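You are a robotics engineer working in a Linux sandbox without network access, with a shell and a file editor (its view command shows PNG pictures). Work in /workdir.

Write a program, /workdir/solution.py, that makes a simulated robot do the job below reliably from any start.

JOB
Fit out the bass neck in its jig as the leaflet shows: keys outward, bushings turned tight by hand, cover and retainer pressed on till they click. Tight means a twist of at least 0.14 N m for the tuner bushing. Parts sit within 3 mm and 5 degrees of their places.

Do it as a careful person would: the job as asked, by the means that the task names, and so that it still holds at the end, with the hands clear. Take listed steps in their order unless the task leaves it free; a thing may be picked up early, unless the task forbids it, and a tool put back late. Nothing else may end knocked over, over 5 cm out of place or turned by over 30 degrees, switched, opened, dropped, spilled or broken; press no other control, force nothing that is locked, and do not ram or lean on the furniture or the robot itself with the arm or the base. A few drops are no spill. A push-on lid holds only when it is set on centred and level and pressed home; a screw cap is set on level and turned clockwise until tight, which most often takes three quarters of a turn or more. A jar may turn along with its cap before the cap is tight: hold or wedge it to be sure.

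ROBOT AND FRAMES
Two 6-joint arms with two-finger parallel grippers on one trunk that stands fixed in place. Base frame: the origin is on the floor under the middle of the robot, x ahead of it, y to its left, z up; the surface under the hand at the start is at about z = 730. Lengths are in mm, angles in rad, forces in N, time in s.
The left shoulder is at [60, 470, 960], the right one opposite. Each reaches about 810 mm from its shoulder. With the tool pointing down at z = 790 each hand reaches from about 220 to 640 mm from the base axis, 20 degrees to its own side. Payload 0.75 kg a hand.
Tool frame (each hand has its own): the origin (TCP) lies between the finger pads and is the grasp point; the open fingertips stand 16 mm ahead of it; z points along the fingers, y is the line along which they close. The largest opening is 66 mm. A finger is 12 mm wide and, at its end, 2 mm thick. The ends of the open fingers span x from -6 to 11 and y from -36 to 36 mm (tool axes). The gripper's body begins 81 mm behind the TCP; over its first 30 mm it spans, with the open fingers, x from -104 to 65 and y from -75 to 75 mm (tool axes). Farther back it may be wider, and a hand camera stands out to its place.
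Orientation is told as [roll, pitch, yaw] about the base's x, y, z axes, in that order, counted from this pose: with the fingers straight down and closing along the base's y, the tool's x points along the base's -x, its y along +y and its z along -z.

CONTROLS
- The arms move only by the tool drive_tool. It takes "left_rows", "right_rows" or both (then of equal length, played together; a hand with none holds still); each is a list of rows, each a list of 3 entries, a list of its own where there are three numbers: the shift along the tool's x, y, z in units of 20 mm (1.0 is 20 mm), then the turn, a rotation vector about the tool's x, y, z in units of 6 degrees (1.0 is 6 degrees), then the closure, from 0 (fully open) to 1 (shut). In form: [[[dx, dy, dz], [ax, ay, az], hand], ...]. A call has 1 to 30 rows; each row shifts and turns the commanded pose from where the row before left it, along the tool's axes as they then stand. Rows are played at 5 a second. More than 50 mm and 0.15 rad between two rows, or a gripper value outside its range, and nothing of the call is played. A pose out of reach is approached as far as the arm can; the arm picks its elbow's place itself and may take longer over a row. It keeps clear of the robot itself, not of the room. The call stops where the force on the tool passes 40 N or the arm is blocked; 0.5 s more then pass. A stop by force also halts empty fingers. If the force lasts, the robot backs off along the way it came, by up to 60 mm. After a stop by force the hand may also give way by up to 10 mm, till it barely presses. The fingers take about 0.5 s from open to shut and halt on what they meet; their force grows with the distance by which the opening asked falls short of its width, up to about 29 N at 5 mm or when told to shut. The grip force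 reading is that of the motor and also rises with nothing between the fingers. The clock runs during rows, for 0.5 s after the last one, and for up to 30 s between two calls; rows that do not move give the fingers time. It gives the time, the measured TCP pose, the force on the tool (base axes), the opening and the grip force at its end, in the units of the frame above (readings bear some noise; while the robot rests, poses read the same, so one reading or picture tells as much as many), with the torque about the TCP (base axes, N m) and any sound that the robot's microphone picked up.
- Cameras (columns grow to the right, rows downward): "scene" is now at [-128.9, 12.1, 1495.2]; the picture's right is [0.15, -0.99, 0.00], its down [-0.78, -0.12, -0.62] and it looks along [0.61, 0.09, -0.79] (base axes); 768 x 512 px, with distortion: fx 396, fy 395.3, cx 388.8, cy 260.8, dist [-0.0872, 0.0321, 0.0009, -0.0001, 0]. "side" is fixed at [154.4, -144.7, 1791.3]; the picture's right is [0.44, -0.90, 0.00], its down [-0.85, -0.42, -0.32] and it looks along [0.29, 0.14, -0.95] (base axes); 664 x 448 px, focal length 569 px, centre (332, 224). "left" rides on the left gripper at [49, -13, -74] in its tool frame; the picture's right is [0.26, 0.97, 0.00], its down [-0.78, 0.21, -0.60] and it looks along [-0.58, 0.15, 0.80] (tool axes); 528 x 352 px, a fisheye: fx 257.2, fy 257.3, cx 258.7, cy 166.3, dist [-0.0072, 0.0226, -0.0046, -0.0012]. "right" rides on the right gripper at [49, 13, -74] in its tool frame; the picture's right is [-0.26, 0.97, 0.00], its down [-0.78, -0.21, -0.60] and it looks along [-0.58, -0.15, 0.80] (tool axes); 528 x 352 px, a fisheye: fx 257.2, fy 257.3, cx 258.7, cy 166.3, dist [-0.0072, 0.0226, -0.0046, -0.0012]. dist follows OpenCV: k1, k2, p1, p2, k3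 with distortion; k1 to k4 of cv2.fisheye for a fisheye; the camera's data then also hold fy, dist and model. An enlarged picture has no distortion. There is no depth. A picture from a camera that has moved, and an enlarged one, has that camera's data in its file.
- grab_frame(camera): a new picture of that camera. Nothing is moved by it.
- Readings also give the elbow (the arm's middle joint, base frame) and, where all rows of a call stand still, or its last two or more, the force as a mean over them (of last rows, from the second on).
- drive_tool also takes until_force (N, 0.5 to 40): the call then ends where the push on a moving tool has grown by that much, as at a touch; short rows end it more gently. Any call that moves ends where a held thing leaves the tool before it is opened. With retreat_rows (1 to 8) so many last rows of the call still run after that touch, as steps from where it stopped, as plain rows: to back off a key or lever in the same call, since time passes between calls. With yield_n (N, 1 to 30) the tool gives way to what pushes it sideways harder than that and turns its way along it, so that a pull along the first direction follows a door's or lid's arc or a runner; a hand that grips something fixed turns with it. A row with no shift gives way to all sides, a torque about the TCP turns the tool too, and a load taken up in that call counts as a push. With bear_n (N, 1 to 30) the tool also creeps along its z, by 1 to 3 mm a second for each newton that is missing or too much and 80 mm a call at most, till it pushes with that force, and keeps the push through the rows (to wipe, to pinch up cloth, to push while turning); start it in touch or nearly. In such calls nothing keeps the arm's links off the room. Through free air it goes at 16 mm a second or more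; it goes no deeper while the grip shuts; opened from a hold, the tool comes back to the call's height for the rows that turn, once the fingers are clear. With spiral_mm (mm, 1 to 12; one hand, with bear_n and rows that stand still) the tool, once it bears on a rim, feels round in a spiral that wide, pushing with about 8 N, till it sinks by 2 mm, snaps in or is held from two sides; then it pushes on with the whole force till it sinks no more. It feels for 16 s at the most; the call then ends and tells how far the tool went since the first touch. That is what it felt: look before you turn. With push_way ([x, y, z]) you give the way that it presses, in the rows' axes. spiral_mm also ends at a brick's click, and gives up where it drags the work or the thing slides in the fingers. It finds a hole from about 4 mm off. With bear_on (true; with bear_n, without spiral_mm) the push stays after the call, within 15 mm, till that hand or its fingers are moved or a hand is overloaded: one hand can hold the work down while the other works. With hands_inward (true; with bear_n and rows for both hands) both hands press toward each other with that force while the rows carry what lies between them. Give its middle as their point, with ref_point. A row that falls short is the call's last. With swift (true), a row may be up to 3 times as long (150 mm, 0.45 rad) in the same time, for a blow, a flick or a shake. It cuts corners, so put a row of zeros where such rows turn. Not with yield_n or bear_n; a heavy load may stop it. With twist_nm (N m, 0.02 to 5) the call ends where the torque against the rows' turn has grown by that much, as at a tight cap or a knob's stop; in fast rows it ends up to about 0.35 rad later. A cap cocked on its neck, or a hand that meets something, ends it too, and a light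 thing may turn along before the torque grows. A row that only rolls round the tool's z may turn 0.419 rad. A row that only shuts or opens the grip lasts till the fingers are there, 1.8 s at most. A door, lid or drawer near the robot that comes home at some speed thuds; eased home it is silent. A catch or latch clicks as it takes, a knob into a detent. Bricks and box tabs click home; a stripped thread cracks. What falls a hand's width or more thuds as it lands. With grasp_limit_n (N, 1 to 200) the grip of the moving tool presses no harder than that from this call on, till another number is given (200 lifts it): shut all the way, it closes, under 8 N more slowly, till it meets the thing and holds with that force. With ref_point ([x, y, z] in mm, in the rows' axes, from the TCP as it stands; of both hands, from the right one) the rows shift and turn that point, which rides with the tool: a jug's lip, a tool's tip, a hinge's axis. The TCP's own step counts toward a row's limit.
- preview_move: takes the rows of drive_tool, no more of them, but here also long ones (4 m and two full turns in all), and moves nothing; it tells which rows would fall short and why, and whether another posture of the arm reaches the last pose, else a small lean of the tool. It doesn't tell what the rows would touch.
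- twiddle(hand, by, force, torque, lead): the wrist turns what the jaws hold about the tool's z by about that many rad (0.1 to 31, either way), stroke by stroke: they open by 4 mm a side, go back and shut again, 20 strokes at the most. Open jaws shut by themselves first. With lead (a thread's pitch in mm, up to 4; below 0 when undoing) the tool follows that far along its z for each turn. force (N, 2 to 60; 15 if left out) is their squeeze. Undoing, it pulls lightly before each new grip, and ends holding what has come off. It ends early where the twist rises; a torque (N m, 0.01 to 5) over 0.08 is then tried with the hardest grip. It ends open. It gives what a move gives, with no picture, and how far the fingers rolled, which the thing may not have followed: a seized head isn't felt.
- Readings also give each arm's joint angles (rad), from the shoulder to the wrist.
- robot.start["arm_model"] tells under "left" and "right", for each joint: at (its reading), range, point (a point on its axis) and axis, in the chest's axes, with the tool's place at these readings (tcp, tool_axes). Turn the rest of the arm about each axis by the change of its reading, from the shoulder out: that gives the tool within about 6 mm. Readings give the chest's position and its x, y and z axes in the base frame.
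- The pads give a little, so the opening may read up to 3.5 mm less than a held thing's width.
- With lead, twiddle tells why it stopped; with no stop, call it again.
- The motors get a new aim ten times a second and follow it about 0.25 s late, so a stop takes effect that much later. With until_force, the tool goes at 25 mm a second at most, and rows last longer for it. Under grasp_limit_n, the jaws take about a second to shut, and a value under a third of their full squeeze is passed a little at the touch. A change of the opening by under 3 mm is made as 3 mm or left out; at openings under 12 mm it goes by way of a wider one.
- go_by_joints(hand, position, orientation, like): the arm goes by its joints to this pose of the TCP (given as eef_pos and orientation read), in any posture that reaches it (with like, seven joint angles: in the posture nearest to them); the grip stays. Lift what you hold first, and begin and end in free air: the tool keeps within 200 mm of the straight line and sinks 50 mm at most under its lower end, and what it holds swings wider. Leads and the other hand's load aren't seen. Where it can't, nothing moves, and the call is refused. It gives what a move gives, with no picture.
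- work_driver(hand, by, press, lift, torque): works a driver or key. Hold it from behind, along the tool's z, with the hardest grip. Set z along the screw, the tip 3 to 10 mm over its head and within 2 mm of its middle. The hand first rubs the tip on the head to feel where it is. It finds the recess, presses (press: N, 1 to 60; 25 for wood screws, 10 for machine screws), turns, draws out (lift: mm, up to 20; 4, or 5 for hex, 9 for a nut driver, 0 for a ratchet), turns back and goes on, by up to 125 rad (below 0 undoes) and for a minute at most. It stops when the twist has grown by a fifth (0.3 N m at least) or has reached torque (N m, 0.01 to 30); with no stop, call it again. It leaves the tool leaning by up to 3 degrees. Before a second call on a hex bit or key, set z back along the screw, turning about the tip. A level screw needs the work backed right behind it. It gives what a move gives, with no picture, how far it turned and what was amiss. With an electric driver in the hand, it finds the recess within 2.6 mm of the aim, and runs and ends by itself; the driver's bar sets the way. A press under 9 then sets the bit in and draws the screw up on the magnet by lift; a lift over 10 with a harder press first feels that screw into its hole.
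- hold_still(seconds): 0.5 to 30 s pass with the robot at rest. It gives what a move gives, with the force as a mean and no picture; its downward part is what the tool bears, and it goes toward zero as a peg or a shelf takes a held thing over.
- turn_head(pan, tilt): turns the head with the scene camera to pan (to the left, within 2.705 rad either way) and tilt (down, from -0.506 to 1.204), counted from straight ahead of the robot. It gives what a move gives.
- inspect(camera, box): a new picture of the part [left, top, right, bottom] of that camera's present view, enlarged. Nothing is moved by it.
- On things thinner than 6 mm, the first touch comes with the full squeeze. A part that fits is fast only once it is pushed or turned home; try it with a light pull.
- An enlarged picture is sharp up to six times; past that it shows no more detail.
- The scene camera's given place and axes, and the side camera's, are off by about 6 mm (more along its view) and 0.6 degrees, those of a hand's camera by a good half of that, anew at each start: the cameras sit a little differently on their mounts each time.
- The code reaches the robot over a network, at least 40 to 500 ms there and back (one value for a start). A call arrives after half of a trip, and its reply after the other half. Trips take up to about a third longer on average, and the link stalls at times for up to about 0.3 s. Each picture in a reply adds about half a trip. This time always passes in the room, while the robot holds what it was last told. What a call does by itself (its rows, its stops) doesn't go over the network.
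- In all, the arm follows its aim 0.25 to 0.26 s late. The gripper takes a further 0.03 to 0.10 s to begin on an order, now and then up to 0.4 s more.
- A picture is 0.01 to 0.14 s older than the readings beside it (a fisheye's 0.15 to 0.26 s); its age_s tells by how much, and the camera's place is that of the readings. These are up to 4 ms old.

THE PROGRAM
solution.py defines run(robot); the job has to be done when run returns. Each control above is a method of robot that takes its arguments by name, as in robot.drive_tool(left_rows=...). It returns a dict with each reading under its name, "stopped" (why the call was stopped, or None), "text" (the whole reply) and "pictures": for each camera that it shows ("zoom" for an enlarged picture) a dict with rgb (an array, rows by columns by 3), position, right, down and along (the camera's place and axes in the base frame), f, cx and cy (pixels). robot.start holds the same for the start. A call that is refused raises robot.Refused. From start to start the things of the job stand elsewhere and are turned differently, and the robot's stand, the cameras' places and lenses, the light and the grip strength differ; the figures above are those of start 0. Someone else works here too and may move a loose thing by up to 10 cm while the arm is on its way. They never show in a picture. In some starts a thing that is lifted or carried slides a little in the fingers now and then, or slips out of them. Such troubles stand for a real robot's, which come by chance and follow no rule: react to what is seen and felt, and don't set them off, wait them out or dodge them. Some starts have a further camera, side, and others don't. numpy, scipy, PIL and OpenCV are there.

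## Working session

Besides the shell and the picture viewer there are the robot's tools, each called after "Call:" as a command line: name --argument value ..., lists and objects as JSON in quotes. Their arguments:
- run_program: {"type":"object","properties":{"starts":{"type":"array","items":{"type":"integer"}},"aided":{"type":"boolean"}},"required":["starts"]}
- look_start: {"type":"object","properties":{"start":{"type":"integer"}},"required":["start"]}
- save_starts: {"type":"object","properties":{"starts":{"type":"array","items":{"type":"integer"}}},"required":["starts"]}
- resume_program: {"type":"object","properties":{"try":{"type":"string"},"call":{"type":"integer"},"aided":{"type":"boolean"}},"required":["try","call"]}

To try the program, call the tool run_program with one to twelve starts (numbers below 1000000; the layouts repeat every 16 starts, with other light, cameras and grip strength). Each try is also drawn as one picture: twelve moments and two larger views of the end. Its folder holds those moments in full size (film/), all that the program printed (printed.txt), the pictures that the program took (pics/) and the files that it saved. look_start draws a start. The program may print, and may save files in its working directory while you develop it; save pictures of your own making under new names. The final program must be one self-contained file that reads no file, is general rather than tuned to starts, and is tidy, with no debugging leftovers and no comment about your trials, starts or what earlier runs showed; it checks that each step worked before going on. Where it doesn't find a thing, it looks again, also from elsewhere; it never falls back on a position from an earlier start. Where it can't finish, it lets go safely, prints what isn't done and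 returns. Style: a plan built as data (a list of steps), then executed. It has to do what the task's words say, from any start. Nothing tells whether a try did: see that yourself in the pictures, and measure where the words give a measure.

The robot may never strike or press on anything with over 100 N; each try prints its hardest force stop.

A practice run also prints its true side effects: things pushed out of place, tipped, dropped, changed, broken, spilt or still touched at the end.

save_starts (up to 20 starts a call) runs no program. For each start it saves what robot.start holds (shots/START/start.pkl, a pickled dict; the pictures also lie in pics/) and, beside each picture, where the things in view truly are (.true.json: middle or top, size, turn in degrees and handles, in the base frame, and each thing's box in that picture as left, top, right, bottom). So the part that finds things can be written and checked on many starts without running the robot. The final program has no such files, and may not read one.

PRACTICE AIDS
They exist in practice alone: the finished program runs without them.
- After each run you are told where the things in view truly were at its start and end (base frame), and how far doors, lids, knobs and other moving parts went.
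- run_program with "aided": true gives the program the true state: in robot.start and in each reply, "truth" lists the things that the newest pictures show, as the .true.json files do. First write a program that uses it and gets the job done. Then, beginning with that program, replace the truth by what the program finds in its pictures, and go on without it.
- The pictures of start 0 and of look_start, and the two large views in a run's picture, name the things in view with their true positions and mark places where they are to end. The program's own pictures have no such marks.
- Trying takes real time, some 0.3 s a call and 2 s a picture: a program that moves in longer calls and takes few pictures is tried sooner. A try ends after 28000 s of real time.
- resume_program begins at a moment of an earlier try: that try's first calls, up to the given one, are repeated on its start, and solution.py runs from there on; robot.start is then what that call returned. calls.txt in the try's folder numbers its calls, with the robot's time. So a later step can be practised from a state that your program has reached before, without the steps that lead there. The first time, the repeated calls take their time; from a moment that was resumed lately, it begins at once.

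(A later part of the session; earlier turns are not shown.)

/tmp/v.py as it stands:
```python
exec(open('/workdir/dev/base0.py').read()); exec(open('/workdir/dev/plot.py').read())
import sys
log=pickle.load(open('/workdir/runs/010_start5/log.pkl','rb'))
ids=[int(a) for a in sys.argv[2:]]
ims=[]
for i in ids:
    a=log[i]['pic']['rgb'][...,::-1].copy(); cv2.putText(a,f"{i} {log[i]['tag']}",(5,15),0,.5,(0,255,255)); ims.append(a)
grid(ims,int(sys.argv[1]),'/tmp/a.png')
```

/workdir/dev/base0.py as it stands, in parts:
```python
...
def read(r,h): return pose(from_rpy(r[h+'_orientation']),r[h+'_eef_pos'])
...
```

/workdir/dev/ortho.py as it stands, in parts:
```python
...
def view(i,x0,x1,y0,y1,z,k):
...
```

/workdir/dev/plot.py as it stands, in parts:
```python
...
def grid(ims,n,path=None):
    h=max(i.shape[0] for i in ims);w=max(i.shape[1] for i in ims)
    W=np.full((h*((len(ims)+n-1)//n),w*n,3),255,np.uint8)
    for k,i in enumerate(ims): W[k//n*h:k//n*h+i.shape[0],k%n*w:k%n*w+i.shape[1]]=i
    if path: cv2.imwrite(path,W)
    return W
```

View /tmp/a1.png

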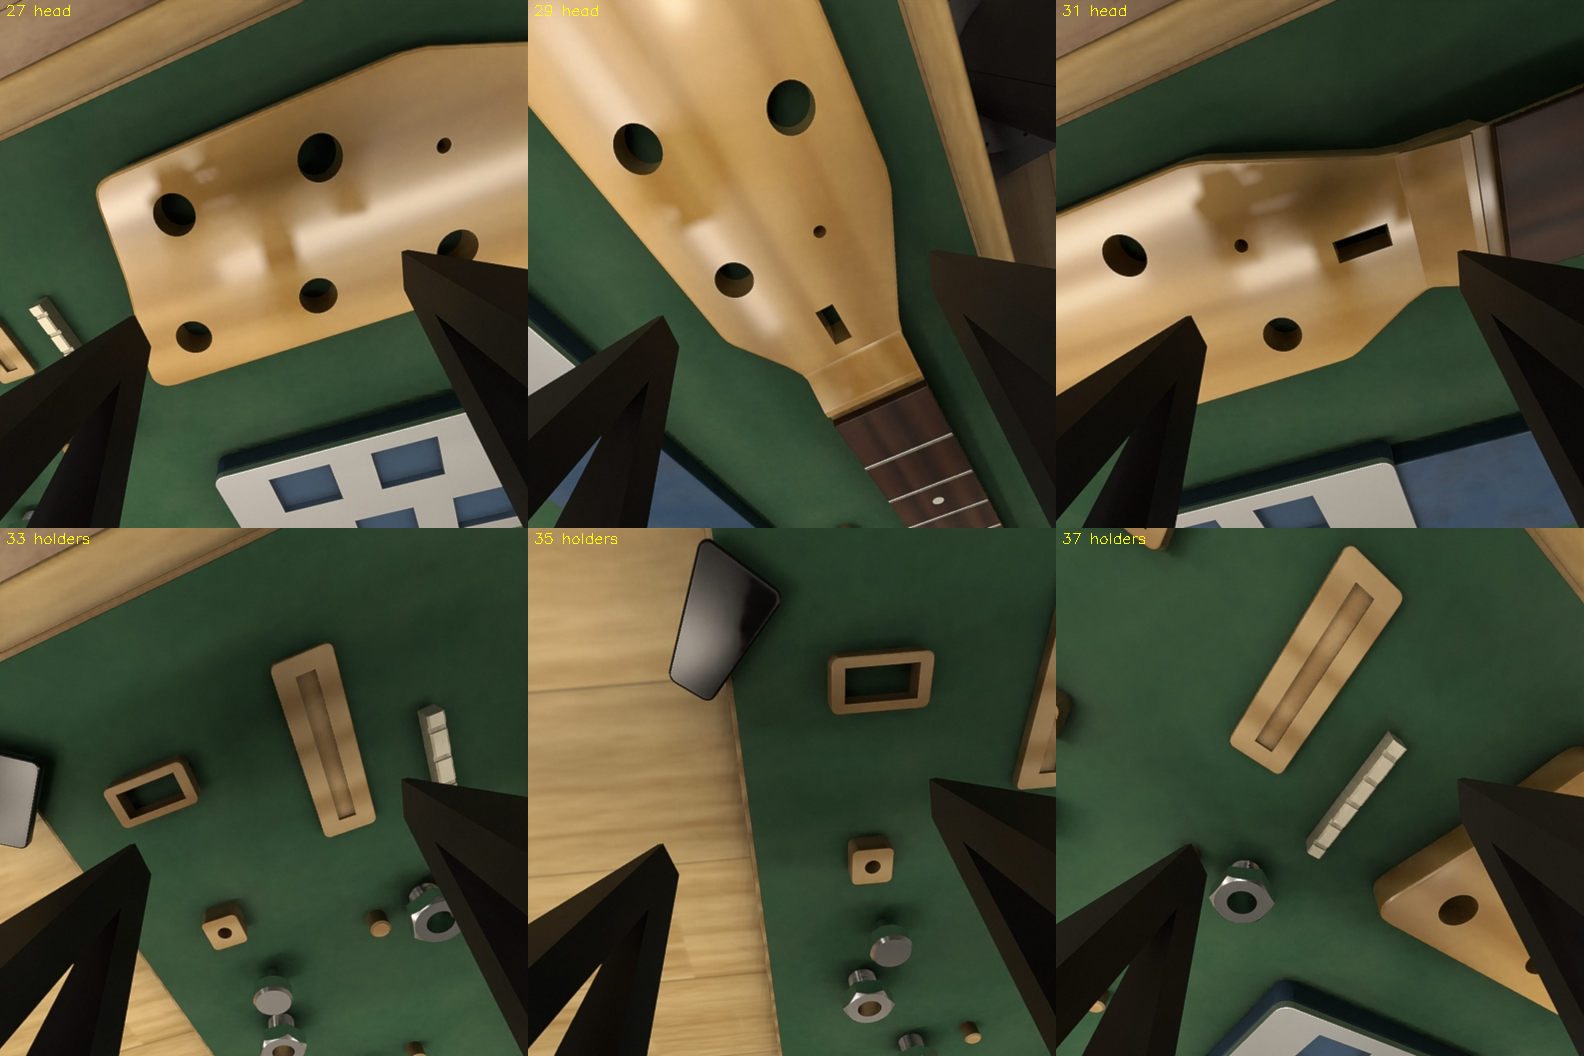

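View /tmp/a2.png

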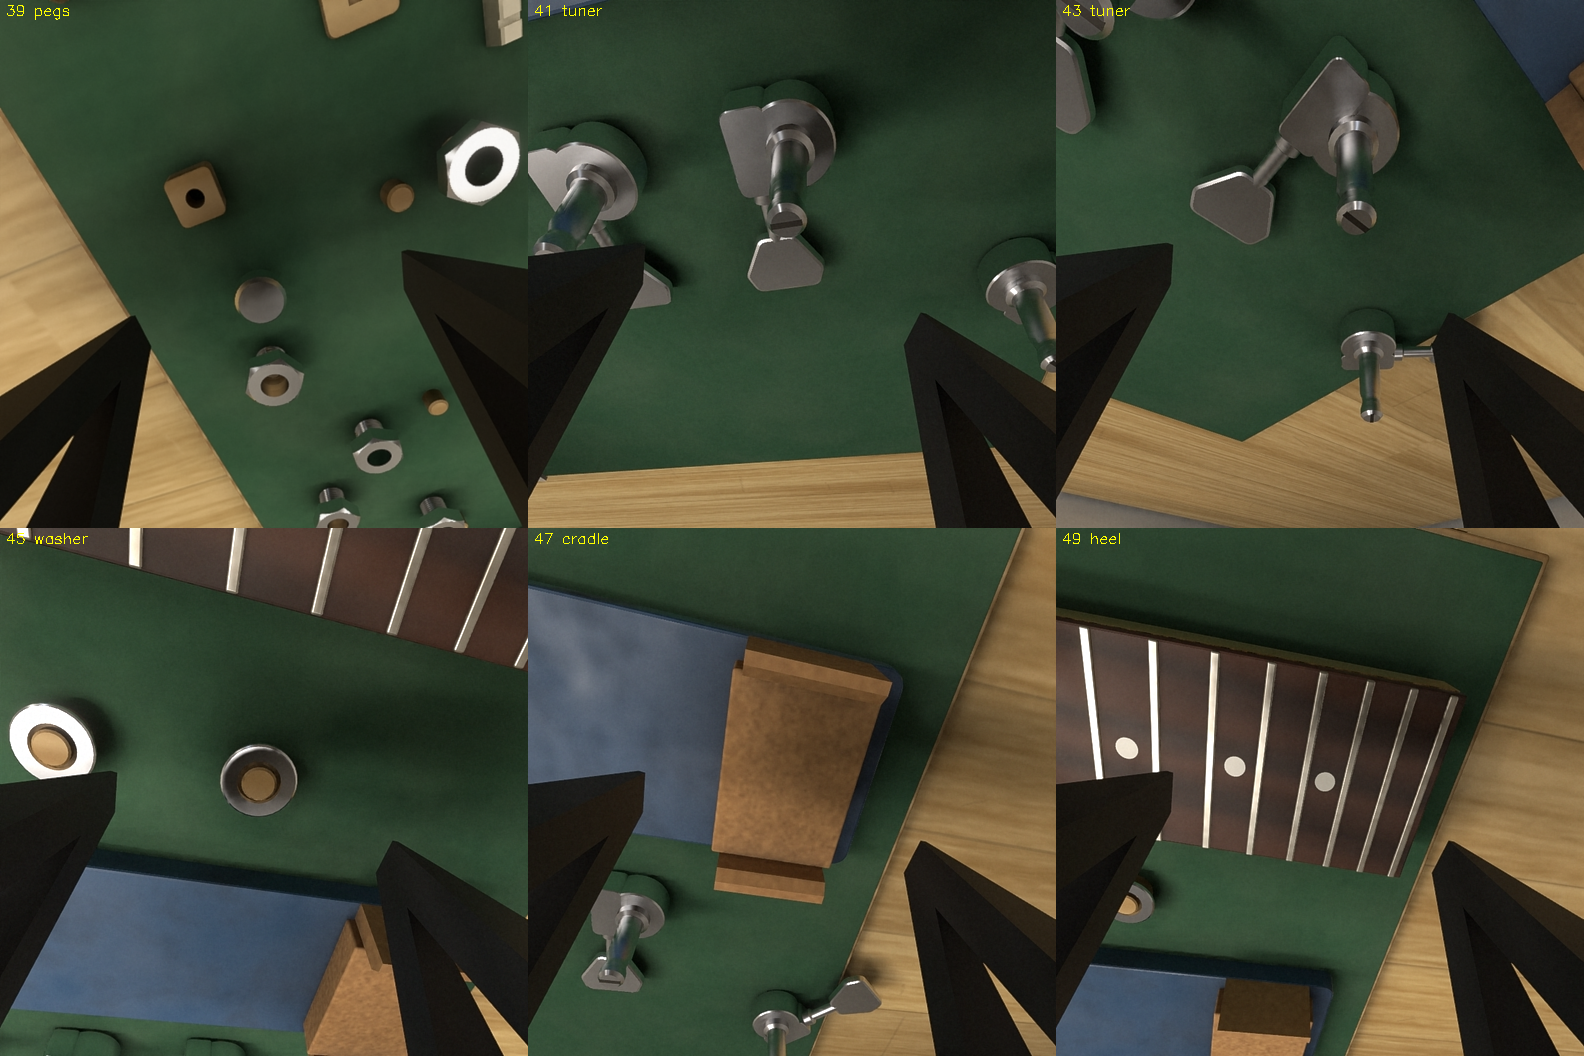

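```bash
mkdir -p /workdir/src && cd /workdir/src && ls && cat > a_geom.py <<'E'
import itertools

import cv2
import numpy as np
from scipy.spatial.transform import Rotation

# ------------------------------------------------------------------ geometry

DEG = np.pi / 180
X, Y, Z = np.eye(3)


def rot(vector):
    return cv2.Rodrigues(np.array(vector, float))[0]


def rotvec(R):
    return Rotation.from_matrix(R).as_rotvec()


def rx(a):
    c, s = np.cos(a), np.sin(a)
    return np.array([[1, 0, 0], [0, c, -s], [0, s, c]])


def ry(a):
    c, s = np.cos(a), np.sin(a)
    return np.array([[c, 0, s], [0, 1, 0], [-s, 0, c]])


def rz(a):
    c, s = np.cos(a), np.sin(a)
    return np.array([[c, -s, 0], [s, c, 0], [0, 0, 1]])


def pose(R=None, p=(0, 0, 0)):
    T = np.eye(4)
    if R is not None:
        T[:3, :3] = R
    T[:3, 3] = p
    return T


def at(x, y, z, yaw=0.0):
    return pose(rz(yaw), (x, y, z))


def inv(T):
    return pose(T[:3, :3].T, -T[:3, :3].T @ T[:3, 3])


def apply(T, points):
    return np.asarray(points, float) @ T[:3, :3].T + T[:3, 3]


def nudged(T, twist):
    """T shifted by twist[:3] and turned about its own origin by twist[3:], in outer axes."""
    return pose(rot(twist[3:]) @ T[:3, :3], T[:3, 3] + twist[:3])


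def shifted(T, shift):
    return pose(T[:3, :3], T[:3, 3] + shift)


def gap(A, B):
    """The twist for which nudged(A, twist) is B."""
    return np.r_[B[:3, 3] - A[:3, 3], rotvec(B[:3, :3] @ A[:3, :3].T)]


def unit(v):
    return v / (np.linalg.norm(v, axis=-1, keepdims=True) + 1e-12)


def length(v):
    return float(np.linalg.norm(v))


def wrap(a, period=2 * np.pi):
    return (a + period / 2) % period - period / 2


def yaw_of(T):
    return np.arctan2(T[1, 0] - T[0, 1], T[0, 0] + T[1, 1])


def angle_between(a, b):
    return float(np.arccos(np.clip(unit(a) @ unit(b), -1, 1)))


def skew(v):
    return np.array([[0, -v[2], v[1]], [v[2], 0, -v[0]], [-v[1], v[0], 0]])


def spread(xy, z, tilt, yaw):
    """Covariance of a pose from its standard deviations (mm, degrees)."""
    return np.diag(np.array([xy, xy, z, tilt * DEG, tilt * DEG, yaw * DEG]) ** 2)


def carried(cov, source, target):
    """Covariance of a twist about the point source, told about the point target."""
    A = np.eye(6)
    A[:3, 3:] = -skew(np.asarray(target) - source)
    return A @ cov @ A.T
E
cat > b_shape.py <<'E'
# -------------------------------------------------------------------- shapes


def circle(radius, x=0.0, y=0.0, n=24):
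    a = (np.arange(n) + 0.5) * 2 * np.pi / n
    return np.c_[x + radius * np.cos(a), y + radius * np.sin(a)]


def rounded(corners, radius):
    """An anticlockwise convex outline with its corners rounded off."""
    corners, out = np.asarray(corners, float), []
    for before, here, after in zip(np.roll(corners, 1, 0), corners, np.roll(corners, -1, 0)):
        u, v = unit(here - before), unit(after - here)
        turn = np.arctan2(u[0] * v[1] - u[1] * v[0], u @ v)
        centre = here + unit(v - u) * radius / np.cos(turn / 2)
        a = np.arctan2(-u[0], u[1]) + np.linspace(0, turn, 5)
        out.extend(centre + radius * np.c_[np.cos(a), np.sin(a)])
    return np.array(out)


def rectangle(x0, x1, y0, y1, radius=0.0):
    corners = np.array([[x0, y0], [x1, y0], [x1, y1], [x0, y1]], float)
    return rounded(corners, radius) if radius else corners


def ring(outline, z):
    return np.c_[outline, np.broadcast_to(z, len(outline))]


class Shape:
    """A rigid thing as convex solids, with points along the edges that a camera can see."""

    def __init__(self, step):
        self.step = step
        self.solids = []
        self.rows = []

    def line(self, a, b, face, other_face, smooth=False, weight=1.0):
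        a, b = np.asarray(a, float), np.asarray(b, float)
        size = length(b - a)
        n = max(1, int(round(size / self.step)))
        for k in range(n):
            self.rows.append(np.r_[a + (b - a) * (k + 0.5) / n, (b - a) / size, face, other_face,
                                   smooth, weight * size / n])
        return self

    def mark(self, outline, z, weight=1.0):
        """The rim of a hole or an inlay in a top face."""
        points = ring(outline, z)
        for a, b in zip(points, np.roll(points, -1, 0)):
            self.line(a, b, Z, Z, weight=weight)
        return self

    def loft(self, lower, upper, weights=(1.0, 1.0, 1.0)):
        """A solid between two rings; weights tell how well its foot, sides and top rim show."""
        after, above = np.roll(lower, -1, 0), np.roll(upper, -1, 0)
        sides = unit(np.cross(above - lower, upper - after))
        top = unit(np.cross(upper, above).sum(0))
        foot = -unit(np.cross(lower, after).sum(0))
        normals = np.vstack([sides, foot, top])
        corners = np.vstack([lower, upper])
        self.solids.append((normals, (corners @ normals.T).max(0), corners))
        for k, side in enumerate(sides):
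            if weights[0]:
                self.line(lower[k], after[k], foot, side, weight=weights[0])
            if weights[1]:
                self.line(lower[k], upper[k], sides[k - 1], side, sides[k - 1] @ side > 0.8, weights[1])
            if weights[2]:
                self.line(upper[k], above[k], top, side, weight=weights[2])
        return self

    def prism(self, outline, z0, z1, weights=(1.0, 1.0, 1.0)):
        return self.loft(ring(outline, z0), ring(outline, z1), weights)

    def inside(self, points, margin=0.0):
        found = np.zeros(len(points), bool)
        for normals, offsets, _ in self.solids:
            found |= (points @ normals.T - offsets).max(1) < margin
        return found

    def done(self):
        """Pack the edge points, leaving out seams between solids that join flush."""
        rows = np.array(self.rows).reshape(-1, 14)
        P, A, B = rows[:, 0:3], rows[:, 6:9], rows[:, 9:12]
        seam = self.inside(P, -0.1)
        for one, two in ((A, B), (B, A)):
            beyond = P + 0.3 * unit(two - one * (one * two).sum(1, keepdims=True))
            flush = self.inside(beyond - 0.15 * one) & ~self.inside(beyond + 0.15 * one)
            seam |= flush & ((one * two).sum(1) < 0.8)
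        self.rows = rows[~seam]
        self.corners = np.vstack([solid[2] for solid in self.solids] + [P])
        self.balls = [(c.mean(0), np.linalg.norm(c - c.mean(0), axis=1).max()) for _, _, c in self.solids]
        return self

    def hides(self, points, eye, margin=-0.15):
        """Which points lie behind this shape as seen from eye (all in its own frame)."""
        hidden = np.zeros(len(points), bool)
        rays = eye - points
        squares = (rays * rays).sum(1)
        for (normals, offsets, _), (centre, radius) in zip(self.solids, self.balls):
            along = np.clip(((centre - points) * rays).sum(1) / squares, 0, 1)
            miss = points + along[:, None] * rays - centre
            near = np.flatnonzero(~hidden & ((miss * miss).sum(1) < (radius + margin + 1) ** 2))
            if len(near):
                room = offsets + margin - points[near] @ normals.T
                rate = rays[near] @ normals.T + 1e-9
                enter = np.where(rate < 0, room / rate, 0).max(1)
                leave = np.where(rate > 0, room / rate, 1).min(1)
                hidden[near] = np.maximum(enter, 0) < np.minimum(leave, 1)
        return hidden

    def showing(self, eye):
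        """The edge points that face eye and that the shape itself does not hide."""
        rows = self.rows
        rays = eye - rows[:, 0:3]
        one, two = (rays * rows[:, 6:9]).sum(1) > 0, (rays * rows[:, 9:12]).sum(1) > 0
        rows = rows[np.where(rows[:, 12] > 0, one != two, one | two)]
        return rows[~self.hides(rows[:, 0:3], eye)]
E
cat > /tmp/v2.py <<'E'
exec(open('/workdir/dev/base0.py').read()); exec(open('/workdir/dev/plot.py').read())
log=pickle.load(open('/workdir/runs/010_start5/log.pkl','rb'))
for i in (0,1,2,3,20,21):
    print({k:(v if k!='rgb' else v.shape) for k,v in log[i]['pic'].items()})
E
python /tmp/v2.py; cd /workdir; python /tmp/v.py 3 50 53 56 51 54 57
```

```text
{'position': array([-123.8,  -24.2, 1507.1]), 'right': array([-0.28, -0.96,  0.  ]), 'down': array([-0.66,  0.19, -0.72]), 'along': array([ 0.7 , -0.2 , -0.69]), 'f': 334.7, 'cx': 388.8, 'cy': 260.8, 'fy': 334.0, 'dist': array([-0.09,  0.03,  0.  , -0.  ,  0.  ]), 'model': 'radial', 'age_s': 0.038, 'rgb': (512, 768, 3)}
{'position': array([ 908.6, -614.8, 1439.3]), 'right': array([0.74, 0.68, 0.  ]), 'down': array([ 0.45, -0.49, -0.75]), 'along': array([-0.51,  0.55, -0.66]), 'f': 523.8, 'cx': 332.0, 'cy': 224.0, 'age_s': 0.07, 'rgb': (448, 664, 3)}
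{'position': array([-123.8,  -24.2, 1507.1]), 'right': array([-0.28, -0.96,  0.  ]), 'down': array([-0.66,  0.19, -0.72]), 'along': array([ 0.7 , -0.2 , -0.69]), 'f': 3275.2, 'cx': 352.6, 'cy': -100.4, 'age_s': 0.017, 'rgb': (512, 768, 3)}
{'position': array([ 908.6, -614.8, 1439.3]), 'right': array([0.74, 0.68, 0.  ]), 'down': array([ 0.45, -0.49, -0.75]), 'along': array([-0.51,  0.55, -0.66]), 'f': 3133.1, 'cx': 466.6, 'cy': -230.6, 'age_s': 0.095, 'rgb': (448, 664, 3)}
{'position': array([ 426.3, -194.7,  898.2]), 'right': array([0.25, 0.97, 0.05]), 'down': array([ 0.68, -0.21,  0.7 ]), 'along': array([ 0.69, -0.15, -0.71]), 'f': 257.2, 'cx': 258.7, 'cy': 166.3, 'fy': 257.3, 'dist': array([-0.01,  0.02, -0.  , -0.  ]), 'model': 'fisheye', 'age_s': 0.192, 'rgb': (352, 528, 3)}
{'position': array([ 426.4, -194.7,  898.2]), 'right': array([0.25, 0.97, 0.05]), 'down': array([ 0.68, -0.21,  0.7 ]), 'along': array([ 0.69, -0.15, -0.71]), 'f': 431.0, 'cx': 263.1, 'cy': 356.6, 'age_s': 0.203, 'rgb': (528, 528, 3)}
```

View /tmp/a.png

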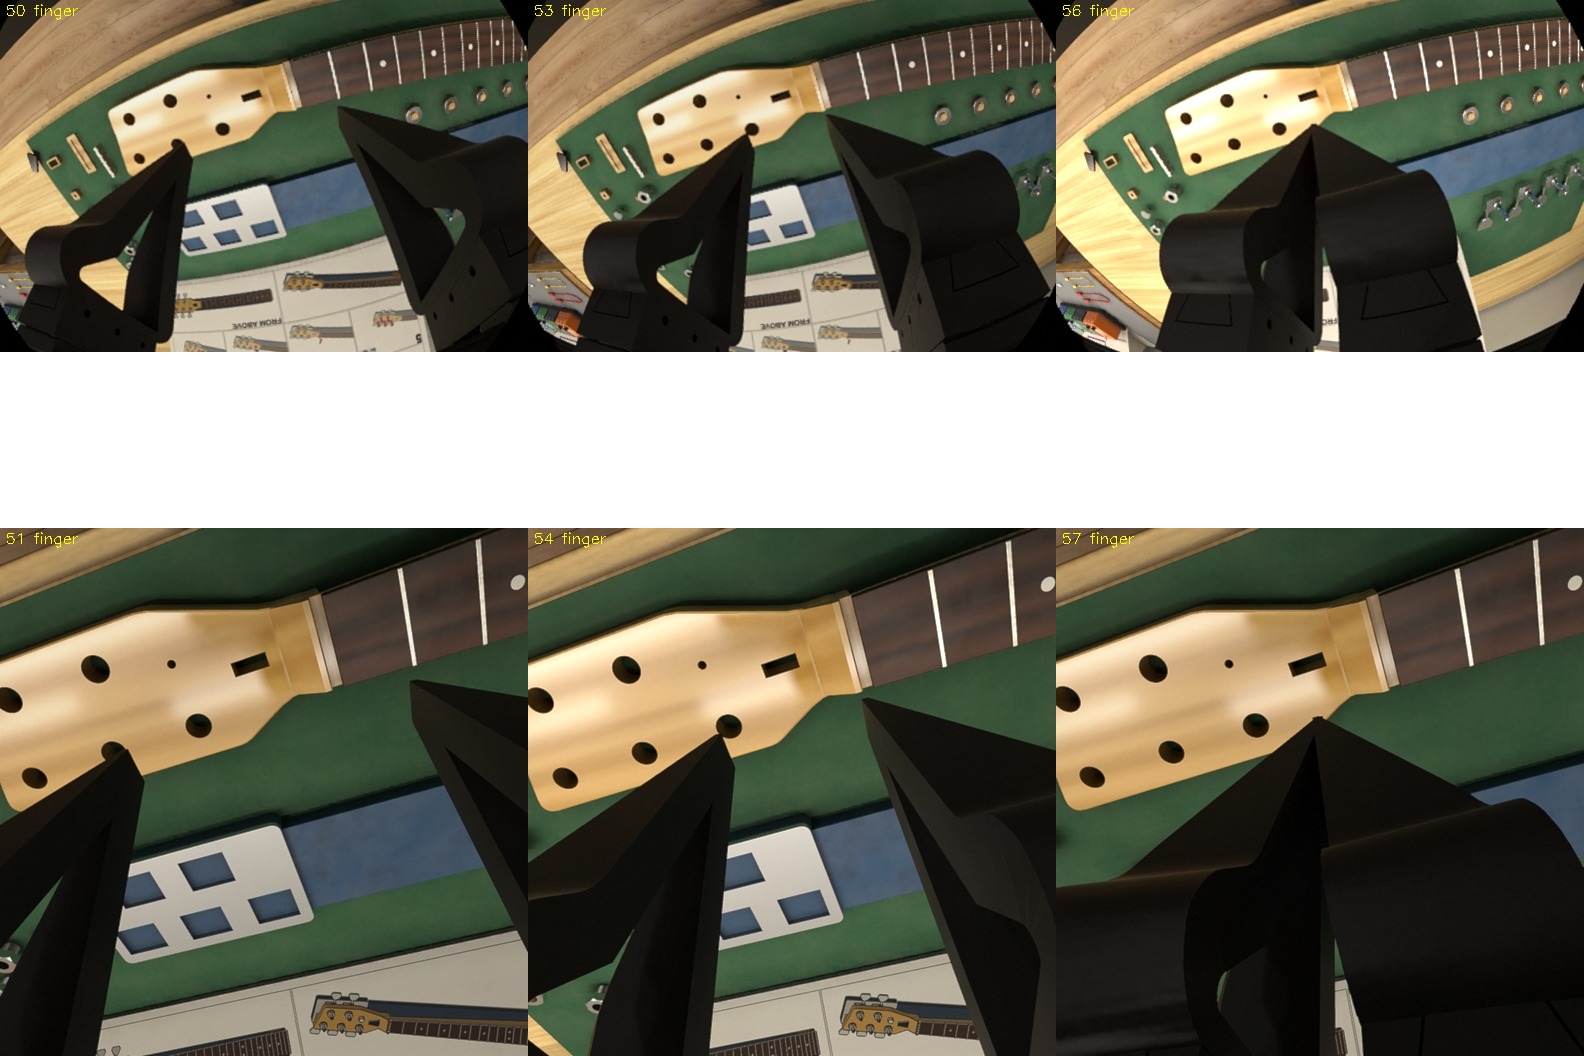

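```bash
cd /workdir/src && cat > c_view.py <<'E'
# ------------------------------------------------------------------ pictures


class View:
    """A picture with its camera; T is the camera's pose (right, down, along)."""

    def __init__(self, picture):
        u, _, v = np.linalg.svd(np.array([picture["right"], picture["down"], picture["along"]]).T)
        self.T = pose(u @ v, picture["position"])
        self.f = np.array([picture["f"], picture.get("fy", picture["f"])])
        self.c = np.array([picture["cx"], picture["cy"]])
        self.model = picture.get("model")
        self.k = picture.get("dist")
        self.rgb = np.asarray(picture["rgb"])
        self.size = np.array(self.rgb.shape[1::-1])
        self.image = cv2.GaussianBlur(self.rgb.astype(np.float32), (0, 0), 0.7)
        self.blind = np.zeros(self.rgb.shape[:2], np.uint8)

    @property
    def eye(self):
        return self.T[:3, 3]

    def pixels(self, local):
        k = self.k
        if self.model == "fisheye":
            r = np.hypot(local[..., 0], local[..., 1]) + 1e-9
            t = np.arctan2(r, local[..., 2])
            s = t * t
            scale = t * (1 + s * (k[0] + s * (k[1] + s * (k[2] + s * k[3])))) / r
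            return local[..., :2] * scale[..., None] * self.f + self.c
        u = local[..., :2] / np.maximum(local[..., 2:], 1e-3)
        if self.model == "radial":
            x, y = u[..., 0], u[..., 1]
            s = x * x + y * y
            scale = 1 + s * (k[0] + s * (k[1] + s * k[4]))
            u = np.stack([x * scale + 2 * k[2] * x * y + k[3] * (s + 2 * x * x),
                          y * scale + k[2] * (s + 2 * y * y) + 2 * k[3] * x * y], -1)
        return u * self.f + self.c

    def project(self, points):
        return self.pixels((np.asarray(points, float) - self.eye) @ self.T[:3, :3])

    def within(self, uv, border=3):
        """Which pixels lie in the picture and outside its blind parts."""
        ok = ((uv > border) & (uv < self.size - 1 - border)).all(-1)
        whole = np.where(ok[..., None], uv + 0.5, 0).astype(int)
        return ok & (self.blind[whole[..., 1], whole[..., 0]] == 0)

    def sample(self, uv, image=None):
        uv = np.asarray(uv, np.float32)
        flat = uv.reshape(-1, uv.shape[-2] if uv.ndim > 2 else 1, 2)
        image = self.image if image is None else image
        parts = [cv2.remap(image, flat[k:k + 30000], None, cv2.INTER_LINEAR, borderMode=cv2.BORDER_REPLICATE)
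                 for k in range(0, len(flat), 30000)]
        return np.concatenate(parts).reshape(uv.shape[:-1] + image.shape[2:])

    def edges(self, uv, normals, reach, keep=4):
        """Offsets and strengths (0 to 1) of the best edges that cross each search line."""
        steps = np.arange(-reach - 2, reach + 3.0)
        line = uv[:, None] + steps[:, None] * normals[:, None]
        aside = 1.2 * normals[:, None, ::-1] * (1, -1)
        one, two = self.sample(line + aside), self.sample(line - aside)
        colour = (one + two + self.sample(line)) / 3
        across = np.linalg.norm(colour[:, 2:] - colour[:, :-2], axis=2) / 2
        along = np.linalg.norm(one - two, axis=2)[:, 1:-1] / 2.4
        a, b, c = across[:, :-2], across[:, 1:-1], across[:, 2:]
        contrast = b / (2.0 + 0.04 * colour[:, 2:-2].mean(2))
        strength = contrast ** 2 / (1 + contrast ** 2) / (1 + (along[:, 1:-1] / (0.4 * b + 0.3)) ** 4)
        strength *= (b >= a) & (b > c) & self.within(line[:, 2:-2], 1)
        offsets = steps[2:-2] + 0.5 * (a - c) / np.minimum(a - 2 * b + c, -1e-6)
        best = np.argsort(-strength, 1)[:, :keep]
        strength = np.take_along_axis(strength, best, 1)
        return np.where(strength > 0, np.take_along_axis(offsets, best, 1), 0), strength


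class Trace:
    """The edge points of a shape at a pose that one view shows."""

    def __init__(self, view, shape, T, others=(), most=500):
        rows = shape.showing(apply(inv(T), view.eye))
        rows = rows[view.within(view.project(apply(T, rows[:, :3])))]
        for other, place in others:
            back = inv(place)
            rows = rows[~other.hides(apply(back @ T, rows[:, :3]), apply(back, view.eye))]
        stride = len(rows) // most + 1
        rows = rows[::stride]
        self.view, self.points = view, rows[:, :3]
        world = apply(T, self.points)
        self.uv = view.project(world)
        tangents = view.project(world + rows[:, 3:6] @ T[:3, :3].T * 0.1) - self.uv
        self.normals = unit(tangents)[:, ::-1] * (1, -1)
        self.span = np.linalg.norm(tangents, axis=1) * 10 * rows[:, 13] * stride
        slopes = np.stack([((view.project(world + 0.1 * e) - self.uv) * self.normals).sum(1) * 10
                           for e in np.eye(3)], 1)
        self.scale = np.linalg.norm(slopes, axis=1)
        self.jacobian = np.c_[slopes, np.cross(world - T[:3, 3], slopes)]
        self.offsets = self.strength = np.zeros((0, 1))

    def search(self, reach):
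        if len(self.uv):
            self.offsets, self.strength = self.view.edges(self.uv, self.normals, int(reach))
        return self

    def moved(self, T):
        return ((self.view.project(apply(T, self.points)) - self.uv) * self.normals).sum(1)

    def pull(self, moved, blur):
        """For each point: how far its edge lies, and how sure that match is."""
        misses = self.offsets - moved[:, None]
        weights = self.strength * np.exp(-0.5 * (misses / blur[:, None]) ** 2)
        total = weights.sum(1)
        return (weights * misses).sum(1) / (total + 1e-9), total / (total + 0.15)

    def support(self):
        """Per point, how well an edge of the picture backs it up (0 to 1)."""
        self.search(3)
        slack = np.hypot(0.9, 0.25 * self.scale)
        return (self.strength * np.exp(-0.5 * (self.offsets / slack[:, None]) ** 2)).max(1)


class Fit:
    """A pose with its covariance, the share of its edges found, and their length in pixels."""

    def __init__(self, T, cov, score=0.0, span=0.0):
        self.T, self.cov, self.score, self.span = T, cov, score, span


def rate(views, shape, T, others=()):
    traces = [Trace(view, shape, T, others) for view in views]
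    span = sum(trace.span.sum() for trace in traces)
    return sum(trace.support() @ trace.span for trace in traces if len(trace.uv)) / (span + 1e-9), span


def refine(views, shape, T, prior, cov, others=(), blurs=(4.0, 2.0, 1.0), noise=0.12):
    """Draw a shape from the pose T onto the pictures' edges; prior and cov tell what is expected."""
    firmness = np.linalg.inv(cov)
    information = firmness
    for blur in blurs:
        traces = [Trace(view, shape, T, others).search(2.5 * blur + 2) for view in views]
        traces = [trace for trace in traces if len(trace.uv)]
        for _ in range(4):
            information, drive = firmness.copy(), firmness @ gap(T, prior)
            for trace in traces:
                miss, sure = trace.pull(trace.moved(T), np.hypot(blur, 0.2 * trace.scale))
                weight = sure * trace.span / 12 / (0.15 * blur ** 2 + (noise * trace.scale) ** 2)
                information += trace.jacobian.T @ (trace.jacobian * weight[:, None])
                drive += trace.jacobian.T @ (weight * miss)
            T = nudged(T, 1.3 * np.linalg.solve(information, drive))
    return Fit(T, np.linalg.inv(information), *rate(views, shape, T, others))
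E
cat > /workdir/dev/lib.py <<'E'
import glob, pickle, json, time, os, sys
for _f in sorted(glob.glob('/workdir/src/[a-z]_*.py')): exec(compile(open(_f).read(),_f,'exec'))
exec(open('/workdir/dev/plot.py').read())
np.set_printoptions(precision=2,suppress=True,linewidth=200)
def loadpic(f):
    p=json.load(open(f[:-4]+'.json')); p['rgb']=cv2.imread(f)[...,::-1].copy(); return p
def overlay(view,items,others=(),k=1,box=None,txt=None,gamma=1,col=None):
    im=view.rgb[...,::-1].copy()
    if gamma!=1: im=(255*(im/255)**gamma).astype(np.uint8)
    x0=y0=0
    if box is not None:
        x0,y0,x1,y1=[int(b) for b in box]; x0=max(x0,0);y0=max(y0,0); im=im[y0:y1,x0:x1]
    if k!=1: im=cv2.resize(im,None,fx=k,fy=k,interpolation=cv2.INTER_CUBIC)
    for shape,T in items:
        t=Trace(view,shape,T,others,most=3000)
        if not len(t.uv): continue
        s=t.support()
        for u,q in zip(t.uv,s):
            p=((u-(x0,y0)+.5)*k-.5)*16
            cv2.circle(im,(int(p[0]),int(p[1])),10,col or ((255,255,0) if q>.4 else (0,0,255)),-1,cv2.LINE_AA,4)
    if txt: cv2.putText(im,txt,(5,15),0,.5,(0,255,255))
    return im
def bundle(build,par,free,shots,blurs=(4,3,2,1.5,1,1),sig=3.0,verbose=True):
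    """build(par)->Shape with a fixed row topology (use RAW rows). shots: list of dict(view,T,cov,others)."""
    par=dict(par); par0=dict(par)
    for s in shots: s.setdefault('prior',s['T'].copy())
    class Fixed:
        counts=None
    orig=Shape.line
    def make(p,record):
        if record: Fixed.counts=[]
        it=iter(Fixed.counts)
        def line(self,a,b,face,other,smooth=False,weight=1.0):
            a,b=np.asarray(a,float),np.asarray(b,float); size=length(b-a)
            if record: n=max(1,int(round(size/self.step))); Fixed.counts.append(n)
            else: n=next(it)
            for k in range(n): self.rows.append(np.r_[a+(b-a)*(k+.5)/n,(b-a)/size,face,other,smooth,weight*size/n])
            return self
        Shape.line=line; done=Shape.done
        raw=[]
        def d(self): raw.append(np.array(self.rows)[:,:3]); return done(self) if record else self
        Shape.done=d
        try: S=build(p)
        finally: Shape.line=orig; Shape.done=done
        return S,raw[-1]
    from scipy.spatial import cKDTree
    n=len(free)
    for blur in blurs:
        S,raw=make(par,True); tree=cKDTree(raw)
        dP=np.stack([(make({**par,k:par[k]+.01},False)[1]-raw)/.01 for k in free],-1) if n else np.zeros(raw.shape+(0,))
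        trs=[]
        for s in shots:
            for v in s.get('views',[s.get('view')]):
                t=Trace(v,S,s['T'],s.get('others',()),most=1500).search(2.5*blur+2)
                if not len(t.uv): continue
                idx=tree.query(t.points)[1]
                Jp=np.einsum('ni,nik->nk',t.jacobian[:,:3]@s['T'][:3,:3],dP[idx]); trs.append(([id(x) for x in shots].index(id(s)),t,Jp))
        N=n+6*len(shots); x=np.zeros(N)
        for _ in range(6):
            H=np.zeros((N,N)); b=np.zeros(N)
            H[:n,:n]+=np.eye(n)/sig**2; b[:n]+=(np.array([par0[k]-par[k] for k in free])-x[:n])/sig**2
            for j,s in enumerate(shots):
                sl=slice(n+6*j,n+6*j+6); F=np.linalg.inv(s['cov']); H[sl,sl]+=F; b[sl]+=F@(gap(s['T'],s['prior'])-x[sl])
            for j,t,Jp in trs:
                ix=np.r_[np.arange(n),n+6*j+np.arange(6)]; J=np.c_[Jp,t.jacobian]
                miss,sure=t.pull(J@x[ix],np.hypot(blur,.15*t.scale)); w=sure*t.span/12/(.15*blur**2+(.1*t.scale)**2)
                H[np.ix_(ix,ix)]+=J.T@(J*w[:,None]); b[ix]+=J.T@(w*miss)
            x+=np.linalg.solve(H,b)
        for i,k in enumerate(free): par[k]+=x[i]
        for j,s in enumerate(shots): s['T']=nudged(s['T'],x[n+6*j:n+6*j+6])
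    sd=np.sqrt(np.diag(np.linalg.inv(H)))
    if verbose: print(' '.join(f'{k}={par[k]:.2f}±{sd[i]:.2f}' for i,k in enumerate(free)))
    return par,build(par)
E
cat > /workdir/dev/m1.py <<'E'
exec(open('/workdir/dev/lib.py').read())
log=pickle.load(open('/workdir/runs/010_start5/log.pkl','rb'))
K=at(344,45,740)
P=dict(cx=145,bw=37,pw=46,by1=315,py0=-329,py1=-177,bz=10,pz=14,fx=23,nx=23,fy=-202,ny=-235,pitch=52,ky=15.85,kx=13.35,r=6,
  hz=15,hw=42,hy0=-329.5,hy1=-185,hy2=-146,hw2=24,hr=7.3,hx=23,hfy=-200,hny=-238,rx=-13,ry=-200,rr=2.2,sy=-163,sl=9.2,sw=3.8,hcr=8,
  ny0=-125,ny1=-119,nw=22.5,ew=30.5,fz=25,ry1=-129,rz=22,sz=19)
def kit(p):
    globals().update({'_'+k:v for k,v in p.items()})
    S=Shape(3)
    S.prism(rectangle(_cx-_bw,_cx+_bw,_py1-1,_by1),0,_bz,(.3,.3,1))
    S.prism(rectangle(_cx-_pw,_cx+_pw,_py0,_py1,_r),0,_pz,(0,0,1))
    for x,y in [(_fx,_fy-k*_pitch) for k in range(3)]+[(-_nx,_ny-k*_pitch) for k in range(2)]:
        S.mark(rectangle(_cx+x-_kx,_cx+x+_kx,y-_ky,y+_ky),_pz)
    a=rounded([[-_hw,_hy0],[_hw,_hy0],[_hw,_hy1],[-_hw,_hy1]],_hcr)[:10]
    S.prism(np.vstack([a,[[_hw,_hy1],[_hw2,_hy2],[-_hw2,_hy2],[-_hw,_hy1]]]),0,_hz,(.3,0,1))
    for x,y in [(_hx,_hfy-k*_pitch) for k in range(3)]+[(-_hx,_hny-k*_pitch) for k in range(2)]: S.mark(circle(_hr,x,y),_hz)
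    S.mark(circle(_rr,_rx,_ry,12),_hz); S.mark(rectangle(-_sw,_sw,_sy-_sl,_sy+_sl),_hz)
    S.prism(np.array([[-_nw,_ny1],[_nw,_ny1],[_ew,329.5],[-_ew,329.5]]),0,_fz,(.3,.3,1))
    return S.done()
def search(view,S,T,others=()):
    # brute force over camera rotations / shifts
    best=None; rng=np.random.default_rng(0)
    c=view.eye+view.T[:3,2]*150; C=carried(spread(8,8,4,4),c,T[:3,3])
    for k in range(25):
        T0=nudged(T,rng.multivariate_normal(np.zeros(6),C)*.6*(k>0))
        f=refine([view],S,T0,T,C,blurs=(12,8,4,2,1))
        if best is None or f.score>best.score: best=f
    return best,C
if __name__=='__main__':
    S=kit(P); ims=[]; out={}
    for i in list(range(20,40,2))+[50]:
        v=View(log[i]['pic']); v.blind=cv2.dilate((v.image.max(2)<32).astype(np.uint8),np.ones((7,7)))*(np.arange(352)>100)[:,None]
        t0=time.time(); f,C=search(v,S,K); cam=K@inv(f.T)@v.T
        g=gap(v.T,cam); tcp=v.eye+v.T[:3,2]*90
        print(i,round(f.score,2),round(f.span),g[:3],g[3:]/DEG,'tcp',apply(K@inv(f.T),tcp)-tcp,round(time.time()-t0,1))
        ims.append(overlay(v,[(S,f.T)],txt=str(i))); out[i]=f.T
    pickle.dump(out,open('/tmp/m1.pkl','wb')); grid(ims,3,'/tmp/a.png')
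E
cd /workdir && python dev/m1.py
```

```text
20 0.93 1485 [-2.68 -6.57  4.77] [ 3.16  3.15 -4.21] tcp [-7.31 -7.31  0.74] 0.7
22 0.74 2525 [ -1.72 -12.12   1.62] [ 3.71  3.3  -4.63] tcp [ -1.46 -10.43   3.03] 0.8
24 0.83 2079 [ 6.21 -3.57  5.08] [ 2.82  4.32 -3.99] tcp [-3.   -0.48  1.92] 0.6
26 0.64 2170 [ 1.84 -3.48  9.22] [ 1.81  4.24 -4.91] tcp [-5.02 -5.15  5.25] 0.7
28 0.66 2156 [  1.8  -13.7    4.11] [ 2.09  4.52 -4.79] tcp [  0.29 -12.89   4.22] 0.7
30 0.63 2303 [ 2.53 -6.37  9.65] [ 1.72  4.63 -4.49] tcp [-4.59 -7.92  5.32] 0.7
32 0.39 616 [ 1.31 -9.18 11.37] [ 3.04  3.49 -5.09] tcp [-4.44 -9.45  7.75] 0.6
34 0.35 539 [  8.28 -16.18  -3.48] [ 4.83 -3.22  1.11] tcp [12.07 -9.21  0.27] 0.6
36 0.54 1556 [  0.69 -10.29   0.88] [ 3.17  2.78 -4.88] tcp [ 0.41 -9.73  1.02] 0.7
38 0.39 587 [-0.71 -9.8  37.91] [-0.49  4.82 -7.08] tcp [ -8.92 -16.38  34.  ] 0.5
50 0.66 1919 [ 4.41 -6.71 13.21] [ 1.83  5.72 -3.31] tcp [-3.83 -7.11  7.98] 0.7
```

View /tmp/a.png

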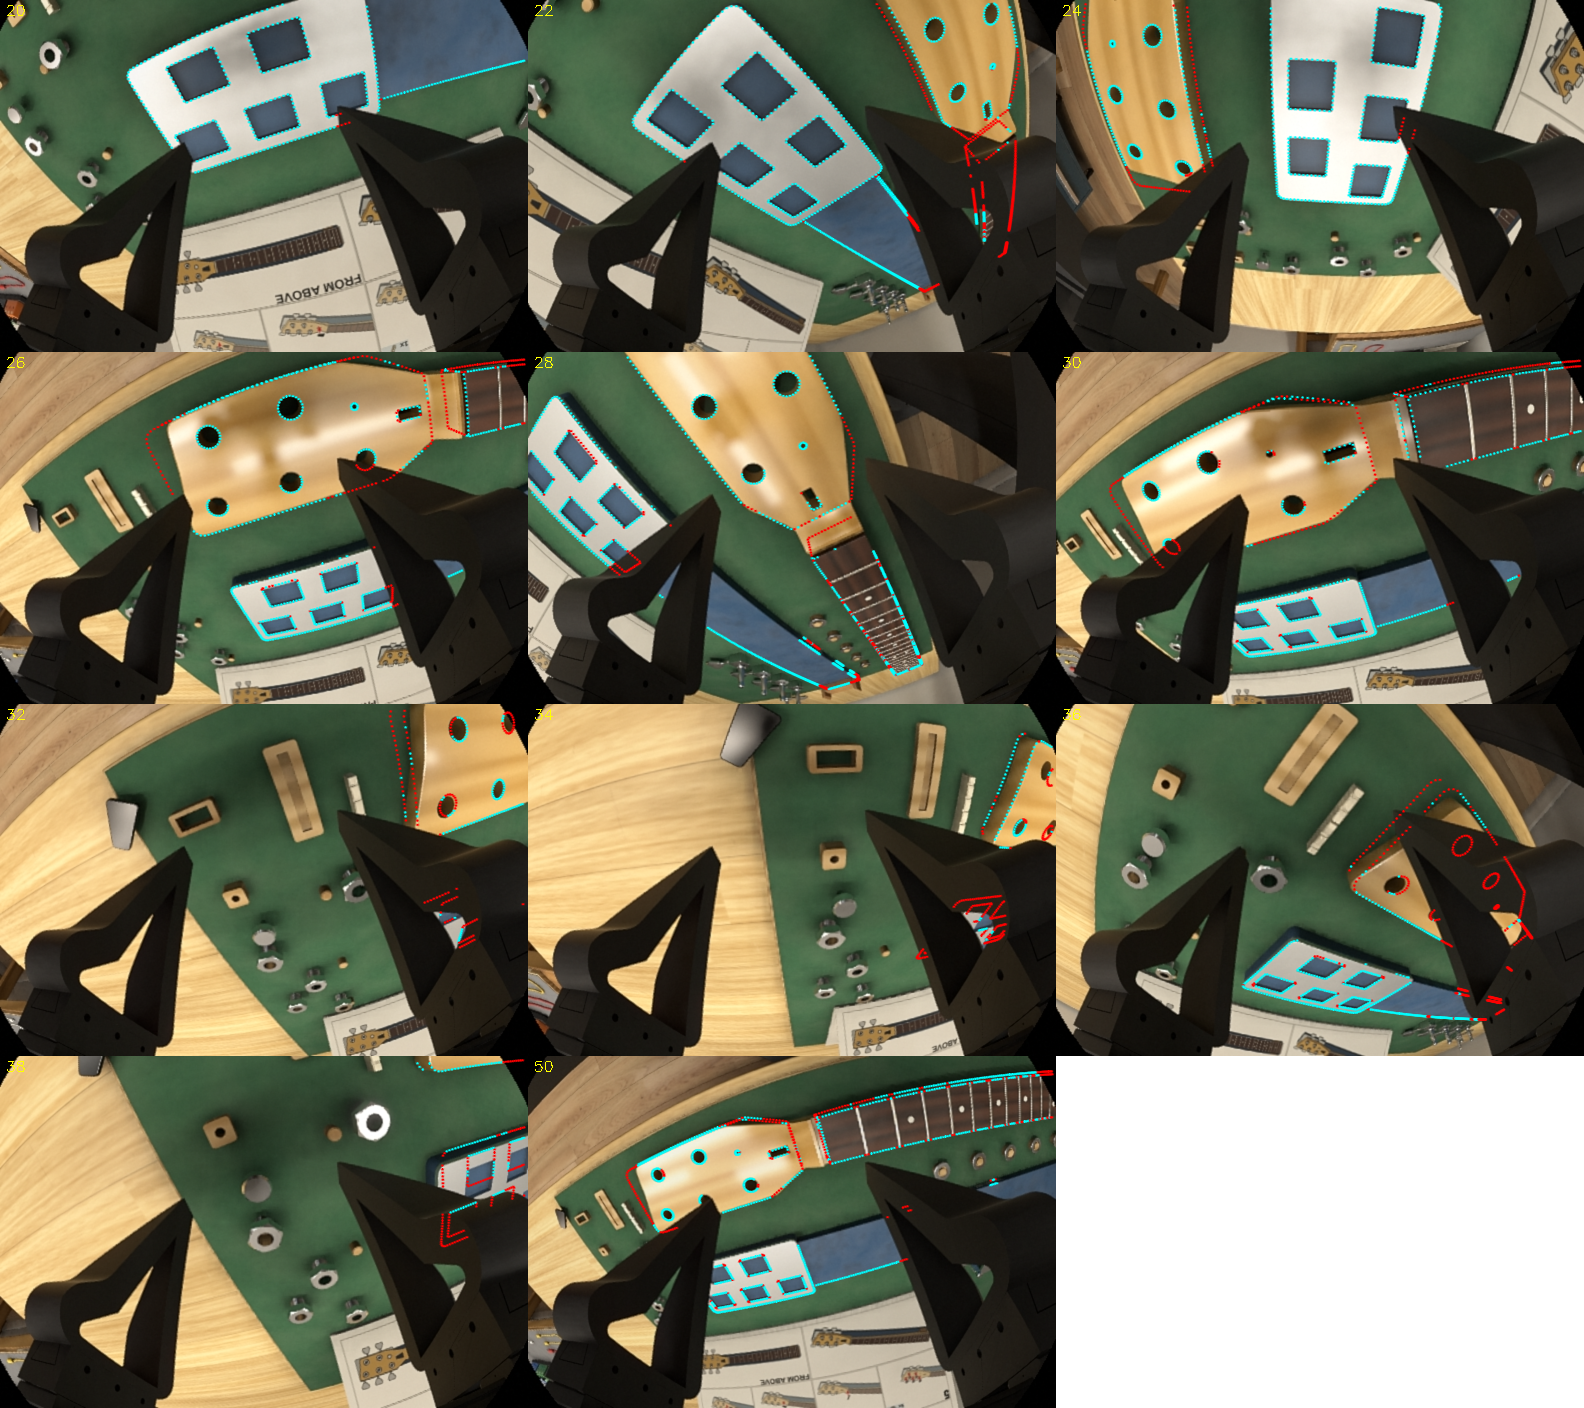

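```bash
cd /workdir && cat >> dev/lib.py <<'E'
def ortho(view,T,x0,x1,y0,y1,z,k,step=10,gamma=1):
    Xs,Ys=np.meshgrid(x1-(np.arange((x1-x0)*k)+.5)/k,y1-(np.arange((y1-y0)*k)+.5)/k,indexing='ij')
    uv=view.project(apply(T,np.stack([Xs,Ys,Xs*0+z],-1))).astype(np.float32)
    a=cv2.remap(view.rgb,uv[...,0],uv[...,1],cv2.INTER_CUBIC)[...,::-1].copy()
    if gamma!=1: a=(255*(a/255)**gamma).astype(np.uint8)
    for x in range(x0,x1+1,step): cv2.putText(a,str(x),(2,int((x1-x)*k)+4),0,.35,(0,255,255))
    for y in range(y0,y1+1,step): cv2.putText(a,str(y),(int((y1-y)*k)-14,12),0,.3,(0,255,255))
    for x in range(x0,x1+1,step):
        for y in range(y0,y1+1,step): cv2.circle(a,(int((y1-y)*k),int((x1-x)*k)),1,(0,0,255),-1)
    return a
def ray(view,uv):
    from scipy.optimize import least_squares
    r=least_squares(lambda a: view.pixels(np.r_[a,1.])-uv,np.zeros(2)); return view.T[:3,:3]@unit(np.r_[r.x,1])
E
cat > /tmp/o.py <<'E'
exec(open('/workdir/dev/lib.py').read())
log=pickle.load(open('/workdir/runs/010_start5/log.pkl','rb')); out=pickle.load(open('/tmp/m1.pkl','rb'))
V=lambda i:View(log[i]['pic'])
grid([ortho(V(26),out[26],-50,50,-340,-100,15,5),ortho(V(50),out[50],-50,50,-340,-100,15,5),ortho(V(30),out[30],-50,50,-340,-100,15,5)],1,'/tmp/a.png')
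E
python /tmp/o.py
```

```text
(no output)
```

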